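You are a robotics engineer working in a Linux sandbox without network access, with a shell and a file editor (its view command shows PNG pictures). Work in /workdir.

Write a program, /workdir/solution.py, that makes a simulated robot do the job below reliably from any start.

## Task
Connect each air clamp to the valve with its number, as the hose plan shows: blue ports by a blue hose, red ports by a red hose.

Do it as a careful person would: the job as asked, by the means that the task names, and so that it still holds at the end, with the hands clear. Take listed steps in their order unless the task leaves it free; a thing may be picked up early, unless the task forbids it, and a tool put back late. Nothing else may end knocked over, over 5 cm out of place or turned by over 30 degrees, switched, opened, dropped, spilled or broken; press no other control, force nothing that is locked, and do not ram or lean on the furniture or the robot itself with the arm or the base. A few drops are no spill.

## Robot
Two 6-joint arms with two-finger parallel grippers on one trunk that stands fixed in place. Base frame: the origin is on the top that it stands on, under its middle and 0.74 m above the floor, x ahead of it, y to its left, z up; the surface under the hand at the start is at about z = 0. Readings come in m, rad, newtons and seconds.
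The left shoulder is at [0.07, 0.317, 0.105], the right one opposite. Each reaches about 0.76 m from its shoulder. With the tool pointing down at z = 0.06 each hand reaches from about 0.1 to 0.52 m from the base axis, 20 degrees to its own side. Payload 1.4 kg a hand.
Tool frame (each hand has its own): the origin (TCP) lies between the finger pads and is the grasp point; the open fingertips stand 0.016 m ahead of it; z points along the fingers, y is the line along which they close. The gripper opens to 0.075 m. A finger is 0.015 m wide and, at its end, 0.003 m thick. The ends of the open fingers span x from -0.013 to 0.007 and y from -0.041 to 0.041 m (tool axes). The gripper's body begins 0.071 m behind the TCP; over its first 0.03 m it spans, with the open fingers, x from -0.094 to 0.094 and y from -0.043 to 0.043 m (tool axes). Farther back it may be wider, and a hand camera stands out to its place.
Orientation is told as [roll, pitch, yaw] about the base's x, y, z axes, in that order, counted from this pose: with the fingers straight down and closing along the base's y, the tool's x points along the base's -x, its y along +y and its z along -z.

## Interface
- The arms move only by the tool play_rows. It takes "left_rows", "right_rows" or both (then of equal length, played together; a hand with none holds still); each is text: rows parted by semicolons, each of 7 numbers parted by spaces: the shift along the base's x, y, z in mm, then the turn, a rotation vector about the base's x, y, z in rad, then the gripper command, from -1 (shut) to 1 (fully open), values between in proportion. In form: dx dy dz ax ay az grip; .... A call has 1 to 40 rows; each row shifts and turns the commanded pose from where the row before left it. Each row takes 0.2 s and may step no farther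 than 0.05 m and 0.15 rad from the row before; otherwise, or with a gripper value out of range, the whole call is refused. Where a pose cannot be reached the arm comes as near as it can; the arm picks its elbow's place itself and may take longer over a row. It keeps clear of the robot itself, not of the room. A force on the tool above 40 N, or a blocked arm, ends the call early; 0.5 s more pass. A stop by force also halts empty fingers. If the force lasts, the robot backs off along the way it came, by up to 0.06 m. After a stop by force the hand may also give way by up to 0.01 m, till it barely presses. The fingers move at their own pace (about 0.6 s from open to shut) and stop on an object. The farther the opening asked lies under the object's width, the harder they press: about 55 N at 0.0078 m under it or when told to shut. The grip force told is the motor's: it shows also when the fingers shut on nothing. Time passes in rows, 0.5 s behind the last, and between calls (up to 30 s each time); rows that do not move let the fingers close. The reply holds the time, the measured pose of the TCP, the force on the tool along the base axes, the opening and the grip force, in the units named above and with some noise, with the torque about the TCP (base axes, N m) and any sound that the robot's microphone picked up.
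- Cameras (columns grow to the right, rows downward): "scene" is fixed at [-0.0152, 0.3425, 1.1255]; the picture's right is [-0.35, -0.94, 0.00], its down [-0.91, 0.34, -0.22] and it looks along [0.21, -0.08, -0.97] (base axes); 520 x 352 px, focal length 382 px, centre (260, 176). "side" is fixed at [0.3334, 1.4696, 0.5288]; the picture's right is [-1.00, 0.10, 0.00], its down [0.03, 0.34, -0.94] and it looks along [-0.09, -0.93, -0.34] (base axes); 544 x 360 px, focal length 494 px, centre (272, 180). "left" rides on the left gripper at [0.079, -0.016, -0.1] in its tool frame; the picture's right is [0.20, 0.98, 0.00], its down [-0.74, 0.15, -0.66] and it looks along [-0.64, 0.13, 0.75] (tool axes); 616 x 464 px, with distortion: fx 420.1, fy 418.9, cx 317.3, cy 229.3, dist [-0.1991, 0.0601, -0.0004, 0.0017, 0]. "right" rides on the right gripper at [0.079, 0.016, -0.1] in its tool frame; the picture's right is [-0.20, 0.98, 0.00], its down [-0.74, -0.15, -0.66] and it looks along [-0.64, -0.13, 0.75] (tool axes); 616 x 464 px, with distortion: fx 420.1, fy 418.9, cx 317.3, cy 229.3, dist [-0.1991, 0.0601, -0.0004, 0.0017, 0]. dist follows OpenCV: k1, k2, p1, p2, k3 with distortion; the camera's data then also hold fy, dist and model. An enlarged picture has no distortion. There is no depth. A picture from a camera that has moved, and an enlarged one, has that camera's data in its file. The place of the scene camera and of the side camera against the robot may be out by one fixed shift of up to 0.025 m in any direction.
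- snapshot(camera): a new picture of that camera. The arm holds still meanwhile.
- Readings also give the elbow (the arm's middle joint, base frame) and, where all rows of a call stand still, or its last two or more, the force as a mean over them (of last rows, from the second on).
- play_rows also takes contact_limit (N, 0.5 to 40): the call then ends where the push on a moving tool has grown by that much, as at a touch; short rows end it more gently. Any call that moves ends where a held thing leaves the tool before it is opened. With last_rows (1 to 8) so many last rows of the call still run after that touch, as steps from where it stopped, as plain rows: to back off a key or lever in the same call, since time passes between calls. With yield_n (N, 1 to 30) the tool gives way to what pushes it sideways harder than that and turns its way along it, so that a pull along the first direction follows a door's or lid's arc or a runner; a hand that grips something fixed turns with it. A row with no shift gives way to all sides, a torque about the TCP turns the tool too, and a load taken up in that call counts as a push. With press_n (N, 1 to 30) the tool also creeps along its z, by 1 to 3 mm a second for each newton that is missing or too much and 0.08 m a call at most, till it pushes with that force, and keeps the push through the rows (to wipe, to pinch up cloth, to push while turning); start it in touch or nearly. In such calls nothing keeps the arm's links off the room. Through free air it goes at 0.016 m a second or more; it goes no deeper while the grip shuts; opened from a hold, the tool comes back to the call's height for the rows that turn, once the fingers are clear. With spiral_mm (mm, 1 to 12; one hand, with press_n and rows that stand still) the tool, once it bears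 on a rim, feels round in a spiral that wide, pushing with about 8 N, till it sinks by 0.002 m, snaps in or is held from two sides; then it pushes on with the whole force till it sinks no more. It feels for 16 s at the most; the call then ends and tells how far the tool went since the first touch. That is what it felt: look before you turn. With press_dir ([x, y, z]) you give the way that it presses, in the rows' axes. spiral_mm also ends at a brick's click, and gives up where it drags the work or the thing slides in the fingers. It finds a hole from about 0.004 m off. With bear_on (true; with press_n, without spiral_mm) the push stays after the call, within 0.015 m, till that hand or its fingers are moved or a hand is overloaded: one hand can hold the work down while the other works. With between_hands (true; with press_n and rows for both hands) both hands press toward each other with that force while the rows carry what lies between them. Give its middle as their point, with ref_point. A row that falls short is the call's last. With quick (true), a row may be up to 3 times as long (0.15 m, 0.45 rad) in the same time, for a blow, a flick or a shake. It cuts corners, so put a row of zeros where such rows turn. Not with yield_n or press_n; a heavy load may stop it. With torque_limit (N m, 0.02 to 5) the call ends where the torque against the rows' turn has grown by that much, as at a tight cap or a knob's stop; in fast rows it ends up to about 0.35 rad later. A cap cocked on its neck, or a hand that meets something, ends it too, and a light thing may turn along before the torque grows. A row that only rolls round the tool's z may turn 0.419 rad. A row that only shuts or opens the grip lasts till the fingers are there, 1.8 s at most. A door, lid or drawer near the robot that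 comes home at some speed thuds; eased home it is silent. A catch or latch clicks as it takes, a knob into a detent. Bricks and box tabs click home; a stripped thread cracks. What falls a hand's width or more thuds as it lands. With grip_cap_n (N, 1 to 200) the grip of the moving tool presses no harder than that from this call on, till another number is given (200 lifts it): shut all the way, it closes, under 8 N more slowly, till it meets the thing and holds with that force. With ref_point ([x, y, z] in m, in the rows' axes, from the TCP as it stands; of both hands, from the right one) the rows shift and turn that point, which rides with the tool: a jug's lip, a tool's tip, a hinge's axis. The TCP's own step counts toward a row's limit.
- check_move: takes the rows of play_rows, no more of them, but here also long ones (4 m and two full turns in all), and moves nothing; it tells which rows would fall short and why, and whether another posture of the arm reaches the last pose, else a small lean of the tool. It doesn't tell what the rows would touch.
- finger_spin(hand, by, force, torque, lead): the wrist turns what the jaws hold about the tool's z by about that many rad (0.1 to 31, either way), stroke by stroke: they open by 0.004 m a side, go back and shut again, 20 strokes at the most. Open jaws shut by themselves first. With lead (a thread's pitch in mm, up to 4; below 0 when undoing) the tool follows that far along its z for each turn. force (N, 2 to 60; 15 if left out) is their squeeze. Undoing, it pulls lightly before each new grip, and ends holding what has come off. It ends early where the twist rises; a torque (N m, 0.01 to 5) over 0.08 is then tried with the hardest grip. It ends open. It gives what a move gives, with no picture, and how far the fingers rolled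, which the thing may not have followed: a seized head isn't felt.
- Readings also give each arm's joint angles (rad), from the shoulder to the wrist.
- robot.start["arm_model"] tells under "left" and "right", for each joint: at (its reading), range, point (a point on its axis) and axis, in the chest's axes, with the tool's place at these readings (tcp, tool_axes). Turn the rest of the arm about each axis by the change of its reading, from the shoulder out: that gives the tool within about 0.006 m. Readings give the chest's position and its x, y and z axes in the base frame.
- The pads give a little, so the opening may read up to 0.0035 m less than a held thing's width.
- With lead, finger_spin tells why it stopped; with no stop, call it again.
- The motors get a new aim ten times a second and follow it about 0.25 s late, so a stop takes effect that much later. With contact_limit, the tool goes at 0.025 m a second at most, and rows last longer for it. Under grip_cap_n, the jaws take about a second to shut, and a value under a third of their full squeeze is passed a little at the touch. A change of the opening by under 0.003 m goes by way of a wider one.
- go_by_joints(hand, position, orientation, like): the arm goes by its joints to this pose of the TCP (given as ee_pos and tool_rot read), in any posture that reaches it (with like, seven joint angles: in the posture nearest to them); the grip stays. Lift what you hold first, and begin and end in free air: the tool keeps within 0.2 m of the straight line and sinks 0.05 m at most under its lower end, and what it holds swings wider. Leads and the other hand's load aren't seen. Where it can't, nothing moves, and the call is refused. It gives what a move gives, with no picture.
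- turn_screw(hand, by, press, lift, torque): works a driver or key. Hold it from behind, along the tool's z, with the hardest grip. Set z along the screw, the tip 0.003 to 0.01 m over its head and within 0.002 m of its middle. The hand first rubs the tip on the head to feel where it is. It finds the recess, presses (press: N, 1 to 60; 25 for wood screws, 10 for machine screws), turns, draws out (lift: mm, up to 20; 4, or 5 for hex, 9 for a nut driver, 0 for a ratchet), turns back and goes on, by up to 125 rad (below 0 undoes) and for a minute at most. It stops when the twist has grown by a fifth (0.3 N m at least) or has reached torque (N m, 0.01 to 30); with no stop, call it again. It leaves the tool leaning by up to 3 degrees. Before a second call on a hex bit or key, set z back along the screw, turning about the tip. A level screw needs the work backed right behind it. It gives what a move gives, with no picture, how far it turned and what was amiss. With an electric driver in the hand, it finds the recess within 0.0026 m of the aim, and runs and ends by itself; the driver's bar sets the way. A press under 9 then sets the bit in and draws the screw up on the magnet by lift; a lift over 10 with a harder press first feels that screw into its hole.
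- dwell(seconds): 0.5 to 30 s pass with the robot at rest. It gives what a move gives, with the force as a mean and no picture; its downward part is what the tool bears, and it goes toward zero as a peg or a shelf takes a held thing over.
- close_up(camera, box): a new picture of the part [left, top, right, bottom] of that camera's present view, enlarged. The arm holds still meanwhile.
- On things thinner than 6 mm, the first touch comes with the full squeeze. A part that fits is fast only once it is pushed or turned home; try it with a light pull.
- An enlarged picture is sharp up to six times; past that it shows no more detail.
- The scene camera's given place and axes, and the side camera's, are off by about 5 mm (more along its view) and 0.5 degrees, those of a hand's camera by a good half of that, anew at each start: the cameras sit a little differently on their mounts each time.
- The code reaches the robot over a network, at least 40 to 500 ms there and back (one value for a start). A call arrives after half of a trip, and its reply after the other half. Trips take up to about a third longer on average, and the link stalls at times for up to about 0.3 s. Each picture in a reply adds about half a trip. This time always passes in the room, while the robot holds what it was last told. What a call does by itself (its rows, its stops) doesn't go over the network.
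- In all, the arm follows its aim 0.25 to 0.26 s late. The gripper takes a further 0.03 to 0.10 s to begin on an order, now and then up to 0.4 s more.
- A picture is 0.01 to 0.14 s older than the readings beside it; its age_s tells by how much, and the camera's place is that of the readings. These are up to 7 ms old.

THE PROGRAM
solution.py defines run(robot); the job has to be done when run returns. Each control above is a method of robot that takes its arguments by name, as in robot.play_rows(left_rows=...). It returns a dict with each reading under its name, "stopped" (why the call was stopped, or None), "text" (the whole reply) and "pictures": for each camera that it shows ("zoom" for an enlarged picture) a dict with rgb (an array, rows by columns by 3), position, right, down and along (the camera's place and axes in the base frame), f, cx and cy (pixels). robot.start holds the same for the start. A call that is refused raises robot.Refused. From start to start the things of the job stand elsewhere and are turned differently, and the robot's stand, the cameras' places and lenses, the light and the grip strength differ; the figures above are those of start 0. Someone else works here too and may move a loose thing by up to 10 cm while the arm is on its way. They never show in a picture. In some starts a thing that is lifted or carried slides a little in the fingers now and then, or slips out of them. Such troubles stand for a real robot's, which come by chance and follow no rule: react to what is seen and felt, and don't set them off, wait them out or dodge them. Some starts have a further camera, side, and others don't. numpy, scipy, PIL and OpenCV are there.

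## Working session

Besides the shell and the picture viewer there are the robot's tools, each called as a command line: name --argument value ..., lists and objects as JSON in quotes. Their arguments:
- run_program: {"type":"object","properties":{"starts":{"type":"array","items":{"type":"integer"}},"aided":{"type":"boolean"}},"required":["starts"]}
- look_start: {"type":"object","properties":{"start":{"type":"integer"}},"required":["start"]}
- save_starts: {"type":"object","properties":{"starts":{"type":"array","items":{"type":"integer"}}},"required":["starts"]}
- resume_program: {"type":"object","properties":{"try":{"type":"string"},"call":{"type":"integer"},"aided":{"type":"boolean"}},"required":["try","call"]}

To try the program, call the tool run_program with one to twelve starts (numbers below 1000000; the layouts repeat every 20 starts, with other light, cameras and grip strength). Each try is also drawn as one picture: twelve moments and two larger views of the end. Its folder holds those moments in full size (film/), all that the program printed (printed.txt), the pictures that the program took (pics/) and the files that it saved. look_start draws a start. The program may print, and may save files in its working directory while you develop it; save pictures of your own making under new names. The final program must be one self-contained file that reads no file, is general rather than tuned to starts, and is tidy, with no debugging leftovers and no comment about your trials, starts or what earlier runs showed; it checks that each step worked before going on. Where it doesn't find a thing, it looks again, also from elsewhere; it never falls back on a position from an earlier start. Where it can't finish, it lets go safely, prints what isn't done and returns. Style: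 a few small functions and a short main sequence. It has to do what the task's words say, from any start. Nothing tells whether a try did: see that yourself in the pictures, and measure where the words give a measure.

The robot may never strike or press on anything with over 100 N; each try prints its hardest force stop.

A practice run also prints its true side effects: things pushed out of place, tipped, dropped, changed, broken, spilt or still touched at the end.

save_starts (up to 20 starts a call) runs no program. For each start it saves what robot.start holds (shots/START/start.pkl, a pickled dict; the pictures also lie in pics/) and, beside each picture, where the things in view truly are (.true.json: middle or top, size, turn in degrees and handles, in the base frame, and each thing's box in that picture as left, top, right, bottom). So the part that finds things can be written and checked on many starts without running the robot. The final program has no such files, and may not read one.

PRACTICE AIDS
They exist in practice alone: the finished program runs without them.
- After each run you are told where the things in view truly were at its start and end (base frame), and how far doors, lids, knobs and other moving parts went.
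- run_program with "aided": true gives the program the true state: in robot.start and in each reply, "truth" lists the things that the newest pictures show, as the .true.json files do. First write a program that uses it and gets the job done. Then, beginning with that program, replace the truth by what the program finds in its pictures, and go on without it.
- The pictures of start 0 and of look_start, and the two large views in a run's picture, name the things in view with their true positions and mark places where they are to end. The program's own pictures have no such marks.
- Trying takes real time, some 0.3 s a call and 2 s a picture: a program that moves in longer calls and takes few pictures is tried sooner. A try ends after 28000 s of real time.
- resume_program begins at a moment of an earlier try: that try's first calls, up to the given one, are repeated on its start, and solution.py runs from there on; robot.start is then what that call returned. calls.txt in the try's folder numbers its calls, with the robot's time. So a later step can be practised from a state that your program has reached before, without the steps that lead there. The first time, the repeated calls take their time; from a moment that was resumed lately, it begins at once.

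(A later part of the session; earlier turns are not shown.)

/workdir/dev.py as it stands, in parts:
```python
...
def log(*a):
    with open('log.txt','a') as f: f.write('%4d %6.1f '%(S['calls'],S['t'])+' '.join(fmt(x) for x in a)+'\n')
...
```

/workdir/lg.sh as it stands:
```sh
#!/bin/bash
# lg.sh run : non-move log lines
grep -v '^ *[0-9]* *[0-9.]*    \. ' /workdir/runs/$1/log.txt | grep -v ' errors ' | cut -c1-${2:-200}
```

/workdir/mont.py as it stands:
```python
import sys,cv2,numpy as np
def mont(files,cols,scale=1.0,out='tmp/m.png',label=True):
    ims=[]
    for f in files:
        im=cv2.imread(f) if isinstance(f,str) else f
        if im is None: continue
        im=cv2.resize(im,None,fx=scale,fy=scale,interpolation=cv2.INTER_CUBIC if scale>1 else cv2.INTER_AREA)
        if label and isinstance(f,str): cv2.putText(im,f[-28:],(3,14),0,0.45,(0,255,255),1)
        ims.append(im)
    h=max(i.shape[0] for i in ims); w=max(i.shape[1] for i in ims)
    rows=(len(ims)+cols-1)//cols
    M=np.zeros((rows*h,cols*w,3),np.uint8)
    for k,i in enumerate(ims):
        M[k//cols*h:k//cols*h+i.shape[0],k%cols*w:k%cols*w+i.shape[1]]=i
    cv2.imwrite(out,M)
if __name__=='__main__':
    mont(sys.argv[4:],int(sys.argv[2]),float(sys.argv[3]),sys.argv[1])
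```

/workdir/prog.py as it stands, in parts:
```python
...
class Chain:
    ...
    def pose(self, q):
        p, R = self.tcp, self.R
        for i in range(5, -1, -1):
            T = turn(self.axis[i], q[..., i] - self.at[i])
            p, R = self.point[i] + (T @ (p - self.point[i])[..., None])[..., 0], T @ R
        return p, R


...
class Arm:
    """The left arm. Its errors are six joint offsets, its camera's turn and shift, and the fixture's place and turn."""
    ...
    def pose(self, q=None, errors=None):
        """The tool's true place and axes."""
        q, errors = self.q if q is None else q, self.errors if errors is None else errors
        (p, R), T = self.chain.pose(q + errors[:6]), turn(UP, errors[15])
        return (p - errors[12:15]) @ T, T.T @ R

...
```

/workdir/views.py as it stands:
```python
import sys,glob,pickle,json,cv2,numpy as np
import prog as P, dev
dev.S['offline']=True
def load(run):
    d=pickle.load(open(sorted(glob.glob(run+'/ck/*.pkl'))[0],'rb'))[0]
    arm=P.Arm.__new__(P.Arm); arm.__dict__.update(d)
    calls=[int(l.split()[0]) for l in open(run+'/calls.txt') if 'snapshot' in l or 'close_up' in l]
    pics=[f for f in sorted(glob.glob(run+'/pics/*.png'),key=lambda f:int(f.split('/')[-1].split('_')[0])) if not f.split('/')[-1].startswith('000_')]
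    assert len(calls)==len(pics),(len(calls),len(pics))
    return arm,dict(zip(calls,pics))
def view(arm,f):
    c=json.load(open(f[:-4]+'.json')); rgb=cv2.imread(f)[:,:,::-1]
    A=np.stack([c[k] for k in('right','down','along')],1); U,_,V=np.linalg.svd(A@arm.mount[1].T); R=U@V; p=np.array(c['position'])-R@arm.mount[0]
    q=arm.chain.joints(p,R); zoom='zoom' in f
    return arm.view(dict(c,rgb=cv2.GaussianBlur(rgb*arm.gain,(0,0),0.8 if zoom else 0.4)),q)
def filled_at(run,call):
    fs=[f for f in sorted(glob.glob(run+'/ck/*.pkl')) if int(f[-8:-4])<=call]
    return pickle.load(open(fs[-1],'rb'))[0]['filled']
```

View /workdir/tmp/m.png

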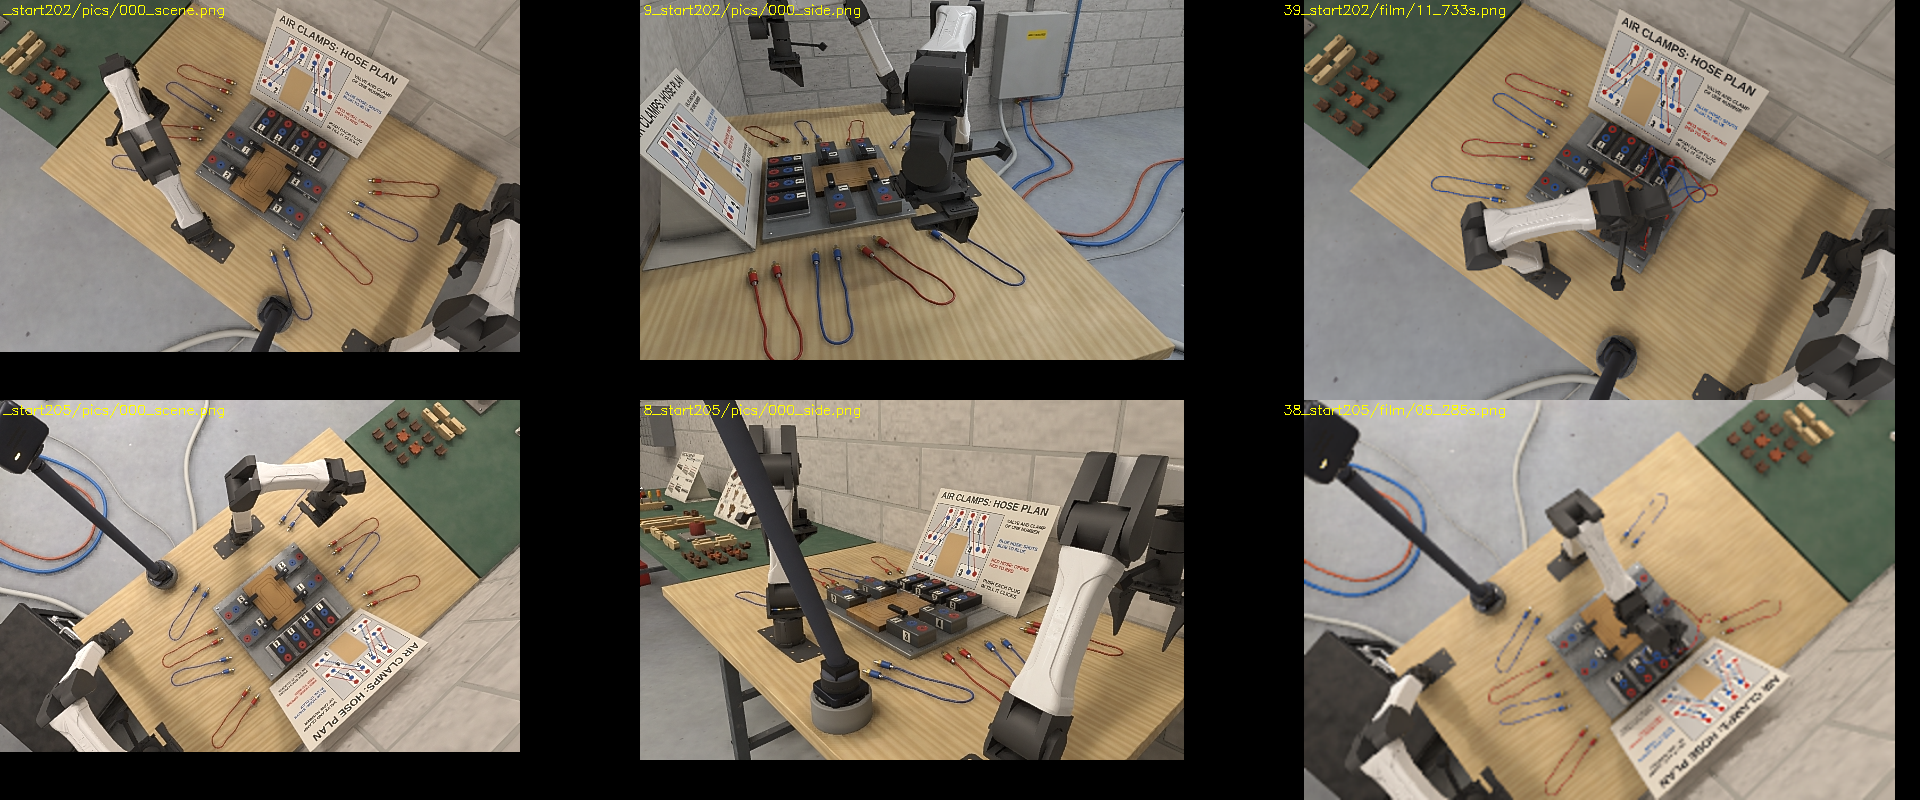

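```bash
cd /workdir; cat > t34.py <<'E'
import json,numpy as np,pickle,glob,re
import prog as P
from views import load
np.set_printoptions(suppress=True,precision=3,linewidth=200)
def ray(f,u,v):
    c=json.load(open(f)); d=np.array(c['along'])+(u-c['cx'])/c['f']*np.array(c['right'])+(v-c['cy'])/c['f']*np.array(c['down']); return np.array(c['position']),d/np.linalg.norm(d)
def onz(r,z): return r[0]+r[1]*(z-r[0][2])/r[1][2]
def ony(r,y=0): return r[0]+r[1]*(y-r[0][1])/r[1][1]
print('foot',onz(ray('runs/039_start202/pics/000_scene.json',274,312),0.03),onz(ray('runs/038_start205/pics/000_scene.json',163,175),0.03))
f='runs/038_start205/pics/000_side.json'
print(onz(ray(f,202,300),0.03),[ony(ray(f,u,v)) for u,v in((200,265),(150,130),(100,0))])
f='runs/038_start205/pics/000_scene.json'
print([ony(ray(f,u,v)) for u,v in((155,168),(100,118),(45,68))])
for run in ('runs/039_start202','runs/038_start202','runs/038_start205','runs/038_start207'):
    arm=P.Arm.__new__(P.Arm); arm.__dict__.update(pickle.load(open(sorted(glob.glob(run+'/ck/*.pkl'))[0],'rb'))[0])
    L={int(l.split()[0]):l for l in open(run+'/log.txt') if "robot's body" in l}
    M=np.loadtxt(run+'/moves.txt'); last=-9
    for r in M:
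        c=int(r[0])
        if c in L:
            if c-last>3:
                for nm,q in(('tgt',r[15:21]),('got',r[21:27])):
                    p,R=arm.chain.pose(q); print(run[-3:],c,nm,'tcp',p,'cam',p+R@arm.mount[0],'wrist',p+R@arm.chain.wrist,'z',R[:,2],'x',R[:,0])
            last=c
print(arm.chain.wrist,arm.chain.link,arm.chain.point)
E
python3 t34.py
```

```text
foot [ 0.008 -0.001  0.03 ] [0.012 0.    0.03 ]
[0.018 0.017 0.03 ] [array([0.008, 0.   , 0.109]), array([-0.056,  0.   ,  0.339]), array([-0.103,  0.   ,  0.499])]
[array([-0.005,  0.   ,  0.087]), array([-0.106,  0.   ,  0.355]), array([-0.17 ,  0.   ,  0.524])]
202 260 tgt tcp [0.147 0.029 0.05 ] cam [0.14  0.053 0.176] wrist [ 0.077 -0.073  0.169] z [ 0.3    0.424 -0.854] x [0.461 0.72  0.519]
202 260 got tcp [0.145 0.028 0.057] cam [0.135 0.055 0.183] wrist [ 0.073 -0.072  0.177] z [ 0.312  0.409 -0.858] x [0.45  0.732 0.512]
202 264 tgt tcp [0.147 0.035 0.01 ] cam [0.141 0.059 0.136] wrist [ 0.068 -0.061  0.129] z [ 0.336  0.4   -0.853] x [0.516 0.679 0.522]
202 264 got tcp [0.146 0.035 0.035] cam [0.14  0.058 0.161] wrist [ 0.068 -0.063  0.154] z [ 0.33   0.408 -0.851] x [0.511 0.681 0.524]
202 276 tgt tcp [0.033 0.012 0.207] cam [0.056 0.02  0.334] wrist [-0.072  0.082  0.326] z [ 0.435 -0.297 -0.85 ] x [ 0.722 -0.45   0.526]
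202 276 got tcp [0.091 0.03  0.201] cam [0.136 0.058 0.318] wrist [-0.003  0.072  0.339] z [ 0.318 -0.217 -0.923] x [ 0.927 -0.13   0.35 ]
202 286 tgt tcp [0.15  0.029 0.05 ] cam [0.142 0.053 0.176] wrist [ 0.079 -0.073  0.169] z [ 0.3    0.425 -0.854] x [0.46 0.72 0.52]
202 286 got tcp [0.15  0.028 0.058] cam [0.141 0.054 0.183] wrist [ 0.077 -0.072  0.177] z [ 0.32   0.409 -0.854] x [0.455 0.725 0.518]
202 290 tgt tcp [0.147 0.035 0.009] cam [0.142 0.059 0.135] wrist [ 0.07  -0.062  0.128] z [ 0.333  0.403 -0.853] x [0.51  0.684 0.522]
202 290 got tcp [0.146 0.035 0.034] cam [0.141 0.059 0.161] wrist [ 0.069 -0.063  0.153] z [ 0.329  0.407 -0.852] x [0.509 0.684 0.523]
202 302 tgt tcp [0.069 0.02  0.226] cam [0.052 0.014 0.353] wrist [-0.047  0.108  0.318] z [ 0.597 -0.355 -0.72 ] x [ 0.385 -0.66   0.645]
202 302 got tcp [0.104 0.03  0.213] cam [0.111 0.025 0.341] wrist [-0.011  0.095  0.324] z [ 0.524 -0.247 -0.815] x [ 0.622 -0.543  0.564]
202 312 tgt tcp [0.15 0.03 0.05] cam [0.142 0.054 0.176] wrist [ 0.079 -0.072  0.169] z [ 0.3    0.425 -0.854] x [0.46 0.72 0.52]
202 312 got tcp [0.147 0.028 0.058] cam [0.138 0.056 0.183] wrist [ 0.075 -0.071  0.178] z [ 0.317  0.399 -0.86 ] x [0.451 0.734 0.507]
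202 317 tgt tcp [0.147 0.035 0.009] cam [0.142 0.06  0.135] wrist [ 0.069 -0.061  0.128] z [ 0.335  0.401 -0.853] x [0.515 0.68  0.522]
202 317 got tcp [0.148 0.036 0.035] cam [0.143 0.06  0.161] wrist [ 0.071 -0.061  0.154] z [ 0.331  0.403 -0.853] x [0.513 0.682 0.521]
202 329 tgt tcp [0.018 0.021 0.19 ] cam [0.042 0.029 0.316] wrist [-0.085  0.09   0.309] z [ 0.432 -0.297 -0.852] x [ 0.723 -0.451  0.524]
202 329 got tcp [0.091 0.043 0.197] cam [0.135 0.063 0.316] wrist [-0.004  0.078  0.336] z [ 0.323 -0.166 -0.932] x [ 0.923 -0.161  0.349]
202 343 tgt tcp [0.15 0.03 0.05] cam [0.142 0.054 0.176] wrist [ 0.079 -0.072  0.169] z [ 0.3    0.425 -0.854] x [0.46 0.72 0.52]
202 343 got tcp [0.15  0.03  0.057] cam [0.142 0.054 0.183] wrist [ 0.078 -0.072  0.176] z [ 0.311  0.417 -0.854] x [0.459 0.721 0.519]
202 348 tgt tcp [0.147 0.035 0.01 ] cam [0.142 0.06  0.136] wrist [ 0.07  -0.062  0.129] z [ 0.332  0.403 -0.853] x [0.51  0.684 0.522]
202 348 got tcp [0.148 0.036 0.034] cam [0.142 0.06  0.161] wrist [ 0.071 -0.062  0.153] z [ 0.329  0.405 -0.853] x [0.511 0.684 0.521]
202 492 tgt tcp [0.212 0.134 0.018] cam [0.107 0.206 0.03 ] wrist [0.138 0.179 0.166] z [ 0.572 -0.418 -0.706] x [-0.466  0.542 -0.699]
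202 492 got tcp [0.245 0.089 0.077] cam [0.14  0.158 0.052] wrist [0.144 0.167 0.193] z [ 0.69  -0.558 -0.461] x [-0.325  0.33  -0.886]
202 515 tgt tcp [0.214 0.131 0.021] cam [0.109 0.202 0.044] wrist [0.149 0.169 0.176] z [ 0.528 -0.382 -0.758] x [-0.514  0.567 -0.644]
202 515 got tcp [0.249 0.085 0.072] cam [0.142 0.155 0.058] wrist [0.157 0.156 0.199] z [ 0.655 -0.527 -0.541] x [-0.39   0.378 -0.84 ]
205 552 tgt tcp [0.216 0.142 0.012] cam [0.111 0.212 0.034] wrist [0.155 0.187 0.166] z [ 0.514 -0.407 -0.755] x [-0.543  0.527 -0.654]
205 552 got tcp [0.256 0.099 0.071] cam [0.149 0.168 0.054] wrist [0.165 0.176 0.195] z [ 0.651 -0.555 -0.518] x [-0.392  0.339 -0.855]
205 566 tgt tcp [0.217 0.14  0.009] cam [0.112 0.21  0.031] wrist [0.156 0.185 0.163] z [ 0.514 -0.408 -0.755] x [-0.542  0.528 -0.654]
205 566 got tcp [0.256 0.098 0.063] cam [0.15  0.167 0.048] wrist [0.166 0.173 0.188] z [ 0.649 -0.546 -0.53 ] x [-0.393  0.356 -0.848]
205 620 tgt tcp [0.222 0.164 0.021] cam [0.1   0.197 0.039] wrist [0.141 0.177 0.172] z [ 0.656 -0.183 -0.732] x [-0.639  0.382 -0.668]
205 620 got tcp [0.257 0.128 0.069] cam [0.133 0.157 0.058] wrist [0.15  0.167 0.198] z [ 0.778 -0.292 -0.556] x [-0.515  0.21  -0.831]
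205 678 tgt tcp [0.223 0.163 0.016] cam [0.1   0.197 0.028] wrist [0.136 0.179 0.163] z [ 0.686 -0.198 -0.7  ] x [-0.605  0.379 -0.7  ]
205 678 got tcp [0.257 0.127 0.066] cam [0.133 0.156 0.049] wrist [0.145 0.167 0.19 ] z [ 0.802 -0.293 -0.52 ] x [-0.481  0.199 -0.854]
205 712 tgt tcp [0.224 0.163 0.015] cam [0.101 0.197 0.027] wrist [0.137 0.179 0.163] z [ 0.684 -0.201 -0.701] x [-0.606  0.377 -0.7  ]
205 712 got tcp [0.258 0.127 0.06 ] cam [0.134 0.156 0.044] wrist [0.146 0.166 0.184] z [ 0.805 -0.286 -0.52 ] x [-0.481  0.199 -0.854]
207 552 tgt tcp [0.216 0.139 0.018] cam [0.123 0.219 0.054] wrist [0.173 0.179 0.18 ] z [ 0.402 -0.407 -0.82 ] x [-0.53   0.626 -0.571]
207 552 got tcp [0.256 0.095 0.065] cam [0.159 0.179 0.064] wrist [0.182 0.168 0.203] z [ 0.55 -0.56 -0.62] x [-0.396  0.479 -0.783]
207 616 tgt tcp [0.219 0.164 0.019] cam [0.102 0.212 0.039] wrist [0.142 0.184 0.171] z [ 0.623 -0.246 -0.742] x [-0.596  0.466 -0.654]
207 616 got tcp [0.255 0.126 0.072] cam [0.136 0.17  0.06 ] wrist [0.151 0.172 0.2  ] z [ 0.755 -0.357 -0.55 ] x [-0.471  0.288 -0.834]
207 706 tgt tcp [0.22  0.16  0.022] cam [0.099 0.201 0.033] wrist [0.13  0.177 0.168] z [ 0.692 -0.21  -0.691] x [-0.573  0.422 -0.702]
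207 706 got tcp [0.251 0.126 0.072] cam [0.128 0.159 0.055] wrist [0.138 0.165 0.196] z [ 0.802 -0.297 -0.518] x [-0.465  0.234 -0.854]
207 743 tgt tcp [0.229 0.151 0.04 ] cam [0.107 0.191 0.043] wrist [0.133 0.175 0.18 ] z [ 0.725 -0.241 -0.646] x [-0.544  0.375 -0.75 ]
207 743 got tcp [0.257 0.125 0.073] cam [0.134 0.159 0.055] wrist [0.143 0.165 0.195] z [ 0.806 -0.301 -0.51 ] x [-0.456  0.234 -0.859]
207 752 tgt tcp [0.227 0.159 0.021] cam [0.105 0.199 0.033] wrist [0.138 0.176 0.168] z [ 0.686 -0.211 -0.696] x [-0.58   0.418 -0.699]
207 752 got tcp [0.26  0.125 0.067] cam [0.138 0.159 0.049] wrist [0.146 0.163 0.19 ] z [ 0.808 -0.29  -0.513] x [-0.457  0.243 -0.856]
207 874 tgt tcp [0.227 0.15  0.042] cam [0.106 0.19  0.045] wrist [0.131 0.174 0.182] z [ 0.726 -0.242 -0.644] x [-0.542  0.376 -0.752]
207 874 got tcp [0.254 0.125 0.075] cam [0.131 0.158 0.057] wrist [0.139 0.163 0.198] z [ 0.809 -0.293 -0.51 ] x [-0.457  0.234 -0.858]
207 878 tgt tcp [0.223 0.16  0.024] cam [0.102 0.201 0.035] wrist [0.134 0.177 0.17 ] z [ 0.689 -0.211 -0.693] x [-0.577  0.419 -0.701]
207 878 got tcp [0.256 0.126 0.067] cam [0.133 0.161 0.053] wrist [0.144 0.164 0.193] z [ 0.795 -0.294 -0.531] x [-0.47   0.256 -0.845]
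[-0.044  0.    -0.166] (np.float64(-5.087118887358208e-05), np.float64(0.0739870542098017)) [[0.06  0.3   0.064]
 [0.07  0.317 0.105]
 [0.073 0.322 0.369]
 [0.203 0.538 0.373]
 [0.224 0.572 0.299]
 [0.203 0.539 0.263]]
```

```bash
cd /workdir; for s in 200 208 209; do echo == $s; ./lg.sh 039_start$s 200 | grep -E 'tow|hose width|=====|trace [34]|lying|touch|FAILED' | awk '/=====/{k=$0; p=0} /tow/{if(!p){print k; p=1}} p{print}' | cut -c1-170 | sed -E 's/[0-4]{30,}//' ; done
```

```text
== 200
 185  324.2 ===== ('valve', 4, 'blue')
 192  340.1 tow 24 [   6.1 -192.9    7.7] at [ -24.7 -211.5  185.3] way 83 slope 0.03 h83 b-30 1.85
 200  357.6 hose width 2.80 [-0.23 -0.76 -8.91]
 200  357.6 tow to [   7.  -230.    24.2] h180
 202  362.9 hose width 3.30
 211  381.7 trace 3  denied 0.02 end [ -22.2 -235.    98.6] 
 213  386.1 trace 4  denied 0.03 end [  12.6 -201.1   15.1] (8,-199):2.19/51
 215  397.6 lying [   6.2 -197.6    7.5] [ 0.99 -0.12  0.  ] 0.89 1 
 221  408.9 touch [ 2.79 -1.89  4.49] 25.15 skew 19 lean 21 tilt -20
 225  414.0 FAILED ('valve', 4, 'blue') the fingers did not close on the plug
 236  430.8 trace 3  denied 0.07 end [  14.6 -204.1   15.2] (19,-205):1.78/51
 236  430.8 tow 23 [  14.6 -204.1   15.2] at [ -12.3 -237.3  106.1] way 171 slope 0.07 h171 b-15 1.75
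 243  446.7 hose width 2.00 [-2.64  3.83 -8.02]
 243  446.7 tow to [ 110.5 -208.    25.2] h-160
 245  451.2 hose width 3.40
 254  468.3 trace 3  denied 0.06 end [   7.8 -218.6    4.3] (12,-223):1.69/51
 256  477.5 lying [   8.9 -216.9    9.9] [-0.42  0.9   0.04] 0.82 1 
 260  484.7 touch [ 0.94 -1.19 -1.66] 16.80 skew 0 lean 2 tilt 0
 314  579.9 ===== ('clamp', 3, 'red')
 332  608.4 tow 8 [ 131.6 -265.3    8. ] at [  82.6 -306.    17.3] way 52 slope -0.08 h-128 b0 0.71
 341  629.4 hose width 3.60 [0.27 1.77 3.95]
 341  629.4 tow to [-103.1 -337.4   25.2] h-130
 343  634.9 hose width 3.70
 350  651.6 lying [ -41.7 -284.3   10.2] [ 0.81  0.59 -0.03] 0.78 1 
 356  661.0 touch [ 1.36 -0.32 -0.96] 19.30 skew 0 lean 33 tilt 0
 372  685.9 ===== ('valve', 3, 'red')
 379  705.6 tow 7 [  32.4 -312.8    3.1] at [ -21.6 -298.9   17.5] way -16 slope 0.01 h164 b0 0.01
 387  721.3 hose width 3.00 [-0.26 -0.23  0.65]
 387  721.3 tow to [ -96.  -312.9   25.5] h-130
 389  726.4 hose width 3.00
 398  742.7 trace 3  denied 0.01 end [ -34.6 -277.8    4.1] (-32,-283):1.93/54
 400  752.4 lying [ -31.6 -280.7    9.1] [ 1. -0. -0.] 0.90 1 
 406  761.4 touch [ 0.65 -0.3   1.49] 20.66 skew 5 lean 32 tilt 0
== 208
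 135  214.3 ===== ('valve', 4, 'blue')
 142  228.5 tow 15 [  31.6 -215.2   13.8] at [ -77.9 -183.1   61.5] way -13 slope -0.39 h167 b0 1.49
 147  240.2 hose width 3.50 [ 1.3  -2.25 -0.84]
 147  240.2 tow to [ -20.  -206.1   25.5] h60
 149  246.3 hose width 3.50
 158  263.3 trace 3  denied 0.09 end [   7.6 -135.7   94.6] 
 160  272.4 trace 4  denied 0.03 end [   8.4 -239.4    7.3] (2,-243):2.13/50
 160  272.4 tow 12 [   8.4 -239.4    7.3] at [ -62.7 -187.3   61.5] way -48 slope -0.24 h132 b0 0.95
 165  284.3 hose width 1.30 [ 2.19  1.73 -9.52]
 165  284.3 FAILED ('valve', 4, 'blue') the fingers did not close on the hose
 176  300.0 trace 3  denied 0.04 end [   3.3 -249.2    7.7] (4,-242):1.68/50
 178  310.6 lying [   1.1 -241.9    9.2] [ 0.76 -0.65 -0.1 ] 0.74 1 
 181  315.9 touch [2.24 1.23 1.68] 20.93 skew 55 lean 33 tilt 0
 269  453.9 ===== ('valve', 3, 'red')
 278  473.6 tow 11 [ 113.2 -257.8   11.3] at [  26.6 -260.5   17.5] way 9 slope 0.01 h-171 b0 0.23
 283  484.9 hose width 3.00 [0.53 0.73 0.32]
 283  484.9 tow to [-136.6 -357.4   25.5] h-130
 285  491.1 hose width 3.00
 294  506.7 trace 3  denied 0.01 end [ -86.2 -320.4    6.9] (-92,-324):1.88/52
 296  517.8 lying [ -93.  -324.7   11.6] [ 0.97 -0.23  0.  ] 0.88 1 
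 299  523.2 touch [1.81 0.8  0.63] 22.25 skew 10 lean 33 tilt 0
== 209
 138  215.7 ===== ('valve', 4, 'blue')
 145  229.8 tow 12 [   4.8 -197.2    3.8] at [ -74.7 -176.8   61.5] way -24 slope -0.55 h156 b0 1.63
 151  242.3 hose width 3.10 [-0.54 -1.72  0.17]
 151  242.3 tow to [ -68.  -333.1   25.5] h-120
 153  247.6 hose width 3.10
 162  261.7 trace 3  denied 0.02 end [ -51.2 -298.4   12.1] (-51,-303):1.90/49
 162  261.7 tow 8 [ -51.2 -298.4   12.1] at [ -90.8 -250.4   17.5] way -52 slope -0.01 h128 b0 0.17
 168  275.1 hose width 3.60 [-0.42 -0.55  1.26]
 168  275.1 tow to [ -81.1 -299.    25.5] h-130
 170  281.3 hose width 3.60
 179  295.9 trace 3  denied 0.01 end [ -90.  -295.3    3.8] (-94,-299):1.90/50
 181  301.5 lying [ -99.8 -297.9   12. ] [ 0.4  -0.92 -0.03] 0.85 1 
 188  310.7 touch [ 1.78 -1.07  3.7 ] 28.63 skew 42 lean 16 tilt 20
 203  329.3 FAILED ('valve', 4, 'blue') the plug does not sit well between the fingers
 269  436.8 ===== ('clamp', 3, 'red')
 294  472.5 tow 7 [ 145.5 -260.2    8. ] at [  98.5 -290.7   17.2] way 38 slope 0.10 h-142 b0 0.61
 301  488.9 hose width 0.00 [ 1.   -0.81  7.47]
 301  488.9 FAILED ('clamp', 3, 'red') the fingers did not close on the hose
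 310  504.1 lying [ 154.4 -254.1   10.6] [ 0.73  0.68 -0.01] 0.76 1 
 314  510.3 touch [-0.06  1.25  2.44] 23.12 skew 5 lean 33 tilt 0
```

```bash
cd /workdir; python3 mont.py tmp/m.png 4 0.75 $(ls runs/039_start20[089]/dbg/*_tow*.jpg) ; ls runs/039_start20[089]/dbg/*_tow*.jpg | wc -l
```

```text
18
```

View /workdir/tmp/m.png

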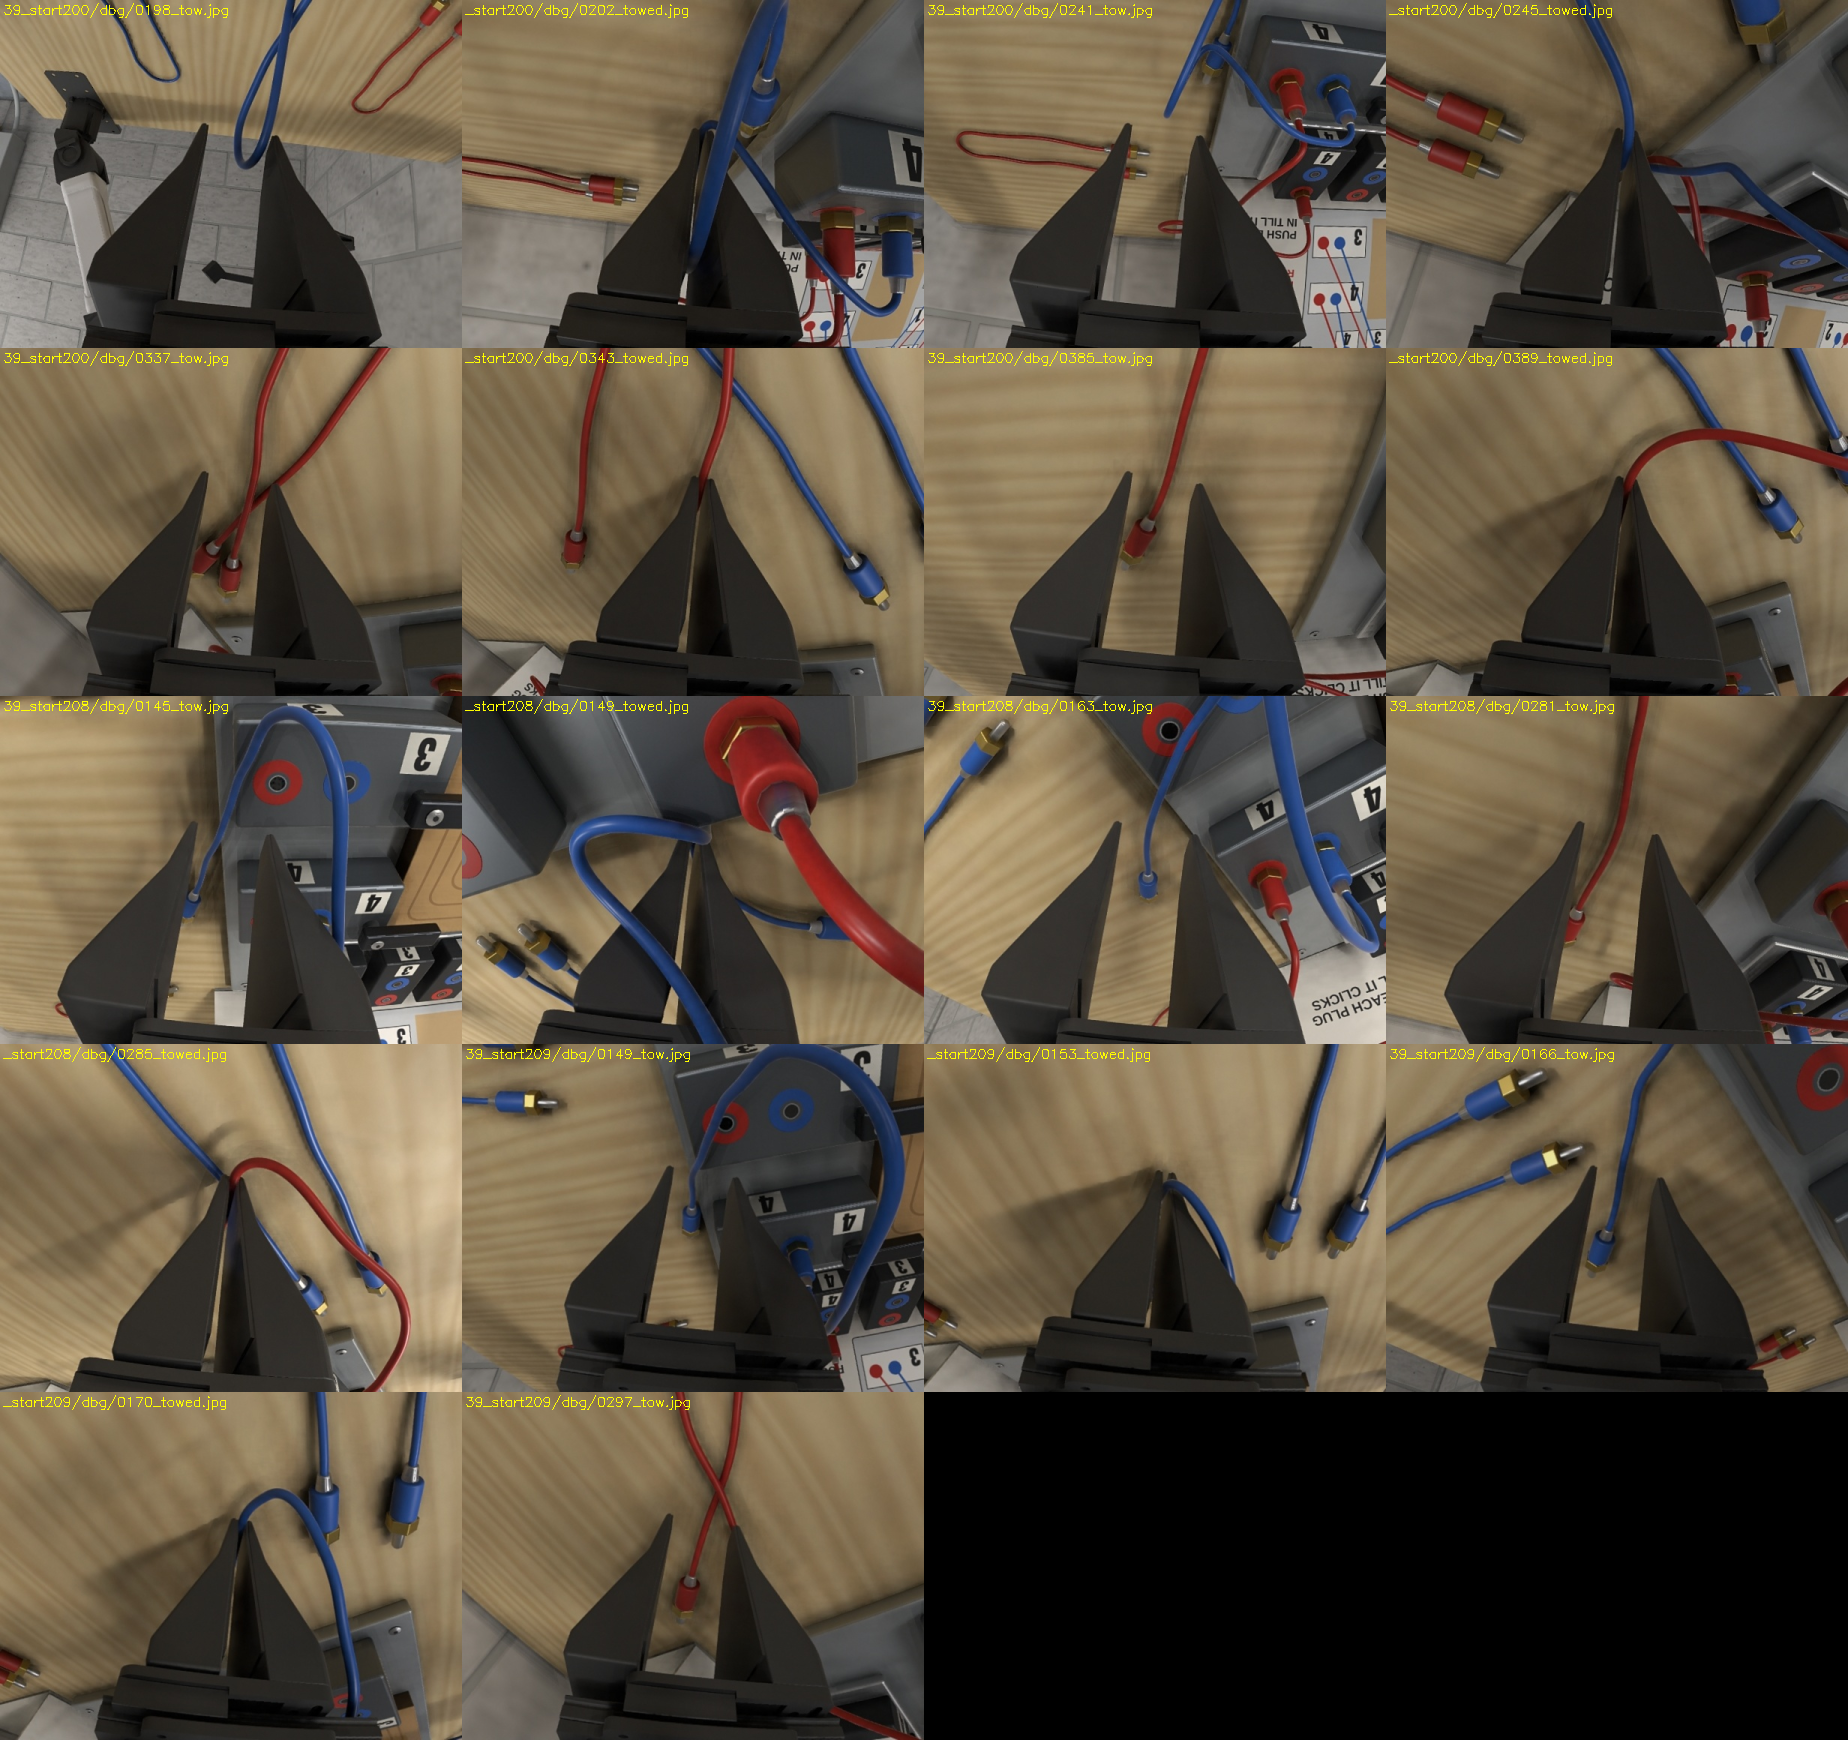

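```bash
cd /workdir; for s in 200 202 208 209; do echo == $s; ./lg.sh 039_start$s 200 | grep -E '=====|lying|touch|held|set down|reseat|FAILED' | awk '/=====/{if(r)printf "%s", buf; buf=""; r=0} {buf=buf $0 "\n"} /reseat/{r=1} END{if(r)printf "%s", buf}' | awk '/reseat/{n=0} /=====/{n=-99} /held/{n++} n<=1 || !/held/{print}' | cut -c1-130; done | head -150
```

```text
== 200
  12   25.7 ===== ('clamp', 4, 'red')
  17   36.9 lying [ -18.5 -286.7    8. ] [ 0.25  0.97 -0.01] 0.85 1 
  21   43.9 touch [-0.17 -0.09  1.65] 18.80 skew 5 lean 7 tilt 0
  24   46.3 held [ 4.3  0.1 11.2] phi 83 was 83 support 0.70 
  26   52.0 set down [ -24.5 -313.6   21. ] h40 [ 2.06  0.36 -2.14]
  29   56.9 reseat [-0.61  1.12  0.46] loose 8
  33   60.8 held [ 8.1  0.5 17. ] phi 64 was 57 support 0.23 
  33   60.8 FAILED ('clamp', 4, 'red') the plug does not sit well between the fingers
  37   68.6 set down [   5.5 -261.8   20.9] h40 [ 0.18  0.52 -1.11]
  39   71.2 ===== ('clamp', 4, 'red')
  44   80.4 lying [  11.4 -247.8    7.2] [ 0.21  0.98 -0.01] 0.80 1 
  50   89.3 touch [-0.87  1.22  3.49] 19.77 skew 0 lean 7 tilt 0
  53   92.0 held [ 3.3 -0.1 10.5] phi 86 was 83 support 0.58 
  55   97.9 set down [  -2.5 -253.1   20.8] h50 [ 1.5   0.59 -0.74]
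  58  102.7 reseat [-0.16 -0.38 -0.44] loose 8
  62  107.8 held [ 3.8  0.6 13.9] phi 63 was 57 support 0.80 
  78  133.5 ===== ('valve', 4, 'red')
  87  157.6 lying [ -73.6 -207.2    6.8] [-0.87  0.49  0.01] 0.89 1 
  91  165.0 touch [ 0.63 -0.51  1.59] 18.00 skew 0 lean 12 tilt 0
  94  167.6 held [ 3.8  0.4 12.1] phi 78 was 78 support 0.63 
  96  174.1 set down [ -74.  -288.2   21.5] h-160 [ 0.66  0.91 -2.97]
  99  179.1 reseat [-2.2  -1.17  0.11] loose 8
 103  183.2 held [ 5.3 -0.  15.3] phi 57 was 57 support 0.87 
 119  211.5 ===== ('clamp', 4, 'blue')
 124  225.2 lying [  69.5 -283.3    9.5] [-0.18  0.98  0.02] 0.82 1 
 128  232.1 touch [ 0.77 -0.31 -0.62] 18.19 skew 5 lean -12 tilt 0
 131  234.8 held [5.64 0.07 8.44] phi 103 was 102 support 0.84 
 135  243.4 set down [  17.6 -252.8   20. ] h50 [-1.4  1.5 10.6]
 138  249.6 reseat [ 2.74  1.61 -1.97] loose 8
 142  253.3 held [ 6.5  0.5 15.2] phi 76 was 57 support 0.70 
 144  259.3 set down [  -6.7 -237.3   23.7] h50 [ 1.8  -0.44 -4.61]
 147  264.2 reseat [0.15 0.24 0.82] loose 8
 151  268.3 held [ 9.2  0.6 18.6] phi 24 was 57 support 0.26 
 151  268.3 FAILED ('clamp', 4, 'blue') the plug does not sit well between the fingers
 155  275.9 set down [ -10.7 -242.2   22.5] h50 [-1.62  3.28 -2.27]
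 185  324.2 ===== ('valve', 4, 'blue')
 215  397.6 lying [   6.2 -197.6    7.5] [ 0.99 -0.12  0.  ] 0.89 1 
 221  408.9 touch [ 2.79 -1.89  4.49] 25.15 skew 19 lean 21 tilt -20
 225  414.0 FAILED ('valve', 4, 'blue') the fingers did not close on the plug
 256  477.5 lying [   8.9 -216.9    9.9] [-0.42  0.9   0.04] 0.82 1 
 260  484.7 touch [ 0.94 -1.19 -1.66] 16.80 skew 0 lean 2 tilt 0
 263  487.4 held [4.29 0.07 8.25] phi 88 was 88 support 0.85 
 265  494.6 set down [  -3.  -233.5   18.6] h50 [-0.37  1.27 -1.69]
 268  499.0 reseat [1.58 0.58 1.34] loose 8
 272  503.0 held [ 0.6  0.4 11.8] phi 62 was 57 support 0.89 
 288  532.2 ===== ('clamp', 3, 'red')
 293  547.5 lying [ 180.2 -282.4   10.2] [0.05 1.   0.02] 0.85 1 
 299  557.4 touch [-2.27  1.02  0.05] 22.92 skew 4 lean -16 tilt 20
 303  561.3 held [ 3.7  0.  14.3] phi 108 was 108 support 0.70 
 305  568.0 set down [ 100.4 -229.4   25.2] h50 [-0.4  -0.35 -1.51]
 308  573.9 reseat [-0.13  0.8   0.11] loose 8
 310  576.6 FAILED ('clamp', 3, 'red') the fingers did not close on the plug
== 202
  77  126.9 ===== ('clamp', 4, 'blue')
  82  139.4 lying [  57.2 -294.6   12.2] [-0.15  0.99  0.03] 0.85 1 
  86  145.5 touch [ 0.07  0.17 -0.14] 21.39 skew 0 lean -12 tilt 0
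  89  147.7 held [ 5.28 -0.05  9.7 ] phi 104 was 102 support 0.72 
  91  153.2 set down [  78.1 -232.4   21.1] h50 [ 0.7   0.22 -0.57]
  94  158.8 reseat [0.49 0.61 0.77] loose 8
  98  162.5 held [ 4.3  0.2 13.4] phi 76 was 57 support 0.62 
 155  254.2 ===== ('clamp', 3, 'red')
 160  267.2 lying [ 153.9 -301.     9.9] [-0.5   0.86 -0.01] 0.47 0 
 164  273.7 touch [ 1.2  -1.86  2.52] 21.90 skew 0 lean -33 tilt 0
 167  276.0 held [ 7.62 -0.39  6.49] phi 120 was 123 support 0.42 
 171  285.3 set down [  78.4 -252.5   20.1] h50 [-1.24 -0.67  0.6 ]
 174  290.6 reseat [0.9  1.92 0.96] loose 8
 178  294.3 held [ 8.2  1.1 17.6] phi 59 was 57 support 0.60 
 178  294.3 FAILED ('clamp', 3, 'red') the plug does not sit well between the fingers
 182  299.9 set down [  68.6 -241.9   20.8] h50 [ 1.73  0.5  -0.68]
 339  537.0 ===== ('clamp', 3, 'blue')
 344  546.2 lying [-197.1 -184.2   11.3] [ 0.56  0.83 -0.02] 0.84 1 
 348  551.9 touch [ 0.2  0.2 16. ] 37.27 skew 0 lean 32 tilt 0
 348  551.9 FAILED ('clamp', 3, 'blue') a finger could not get down beside the plug
 376  608.0 lying [ -96.7 -237.6    9. ] [-0.64  0.77  0.  ] 0.83 1 
 380  614.6 touch [-0.52  0.2   1.84] 20.35 skew 0 lean 12 tilt 0
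 383  616.9 held [ 3.   0.2 12. ] phi 79 was 78 support 0.65 
 385  622.7 set down [-134.6 -231.2   21.5] h170 [-1.5   1.58 -1.29]
 388  627.0 reseat [-0.26 -1.82  1.75] loose 8
 392  630.8 held [ 4.   0.2 16. ] phi 59 was 57 support 0.82 
== 208
  12   23.7 ===== ('clamp', 4, 'red')
  17   33.5 lying [ -13.4 -241.7    8.1] [ 0.04  1.   -0.04] 0.80 1 
  22   40.2 touch [-0.52  0.9   1.77] 18.99 skew 0 lean 7 tilt 0
  25   42.5 held [2.13 0.04 9.9 ] phi 84 was 83 support 0.86 
  27   47.8 set down [  17.8 -232.6   20. ] h50 [ 0.6   1.59 -1.72]
  30   52.4 reseat [0.65 0.38 0.86] loose 8
  34   56.5 held [ 1.6  0.1 13.1] phi 63 was 57 support 0.82 
 101  158.8 ===== ('clamp', 4, 'blue')
 106  170.8 lying [  74.4 -274.     9.7] [0.1  0.99 0.03] 0.89 1 
 110  177.0 touch [ 0.55 -0.45  1.61] 20.64 skew 0 lean -12 tilt 0
 113  179.3 held [ 3.56 -0.05  9.9 ] phi 103 was 102 support 0.58 
 115  185.0 set down [  -0.6 -231.2   20.9] h60 [-0.39 -0.26 -1.48]
 118  190.5 reseat [-0.26  1.04  1.69] loose 8
 122  194.0 held [ 5.   0.4 15.8] phi 57 was 57 support 0.80 
 203  349.9 ===== ('clamp', 3, 'red')
 208  363.5 lying [ 156.6 -297.4   10.4] [-0.56  0.83  0.01] 0.82 1 
 212  369.7 touch [-1.35  0.55  0.77] 20.69 skew 0 lean -33 tilt 0
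 215  372.0 held [ 2.7 -0.2 11. ] phi 122 was 123 support 0.56 
 217  379.3 set down [  82.5 -247.4   21.2] h50 [-1.14 -0.88 -0.01]
 220  384.9 reseat [1.5  1.31 0.53] loose 8
 224  388.3 held [ 8.7  0.7 17.7] phi 67 was 57 support 0.81 
 224  388.3 FAILED ('clamp', 3, 'red') the plug does not sit well between the fingers
 228  394.6 set down [  28.  -299.1   23.3] h40 [1.08 1.41 0.46]
 230  396.6 ===== ('clamp', 3, 'red')
 235  405.7 lying [  32.1 -272.7   11. ] [-0.08  0.99  0.08] 0.81 1 
 238  411.2 touch [-0.36  0.1  -0.08] 19.41 skew 0 lean -2 tilt 0
 241  413.5 held [ 4.22 -0.11  8.99] phi 96 was 92 support 0.77 
 243  419.7 set down [  18.  -252.6   19.9] h50 [-0.45  1.26 -0.57]
 246  423.6 reseat [1.22 1.35 0.5 ] loose 8
 250  427.2 held [ 6.   0.3 15.8] phi 66 was 57 support 0.71 
 317  556.7 ===== ('clamp', 3, 'blue')
 322  570.8 lying [-138.  -264.3    9.1] [-0.03  1.   -0.05] 0.82 1 
 328  578.7 touch [ 0.5  -0.09  1.76] 20.46 skew 0 lean 12 tilt 0
 331  581.0 held [ 4.2  0.1 11.1] phi 79 was 78 support 0.86 
 333  587.2 set down [-124.3 -274.9   20.5] h50 [0.04 1.39 0.48]
 336  591.6 reseat [ 1.92  0.43 -0.05] loose 8
 340  595.1 held [ 3.7  0.4 14.9] phi 57 was 57 support 0.82 
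== 209
  12   23.3 ===== ('clamp', 4, 'red')
  17   34.9 lying [  -7.9 -251.1   11.1] [-0.25  0.97  0.03] 0.73 1 
  22   41.6 touch [-0.06  1.96  1.03] 20.70 skew 5 lean 2 tilt 0
  25   43.9 held [1.16 0.02 9.71] phi 89 was 88 support 0.69 
  28   50.5 set down [  -1.  -271.2   20.1] h50 [0.35 1.32 0.63]
  32   56.0 reseat [ 0.45 -0.49  1.88] loose 8
  36   60.1 held [ 2.9  0.4 13.4] phi 62 was 57 support 0.84 
  89  143.1 ===== ('clamp', 4, 'blue')
  94  156.3 lying [  77.5 -269.8   11.4] [-0.37  0.93  0.03] 0.83 1 
 100  164.2 touch [ 0.21  0.38 -0.23] 20.16 skew 5 lean -7 tilt 0
 103  166.6 held [3.4 0.  9.5] phi 99 was 98 support 0.80 
 105  172.9 set down [  38.6 -231.6   20.4] h50 [-1.15 -0.09 -0.23]
 108  177.7 reseat [0.12 1.03 1.33] loose 8
 112  181.2 held [ 3.9  0.  15.7] phi 55 was 57 support 0.75 
 138  215.7 ===== ('valve', 4, 'blue')
 181  301.5 lying [ -99.8 -297.9   12. ] [ 0.4  -0.92 -0.03] 0.85 1 
 188  310.7 touch [ 1.78 -1.07  3.7 ] 28.63 skew 42 lean 16 tilt 20
 192  314.0 held [ 8.2  0.5 17.6] phi 79 was 72 support 0.63 
 196  321.3 set down [ -73.9 -320.4   26.2] h-120 [-0.46  0.68  1.36]
 199  325.8 reseat [-1.59 -1.38 -3.9 ] loose 8
 203  329.3 held [10.   0.1 18.6] phi 56 was 57 support 0.74 
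 203  329.3 FAILED ('valve', 4, 'blue') the plug does not sit well between the fingers
 209  338.4 set down [  -8.  -315.9   20.7] h-130 [-2.53 -1.48  1.66]
 244  398.0 ===== ('clamp', 3, 'red')
 249  409.6 lying [ 198.7 -257.7   13.4] [-0.26  0.96  0.03] 0.85 1 
 252  414.8 touch [-2.28 -0.01 -1.29] 24.74 skew 4 lean -16 tilt 20
 256  418.4 held [ 2.7 -0.1 13.5] phi 109 was 108 support 0.41 
 260  427.1 set down [ 101.  -229.    24.2] h50 [-0.29 -0.75  1.03]
 263  431.8 reseat [0.51 1.07 1.76] loose 8
 265  434.3 FAILED ('clamp', 3, 'red') the fingers did not close on the plug
 366  600.8 ===== ('clamp', 3, 'blue')
```

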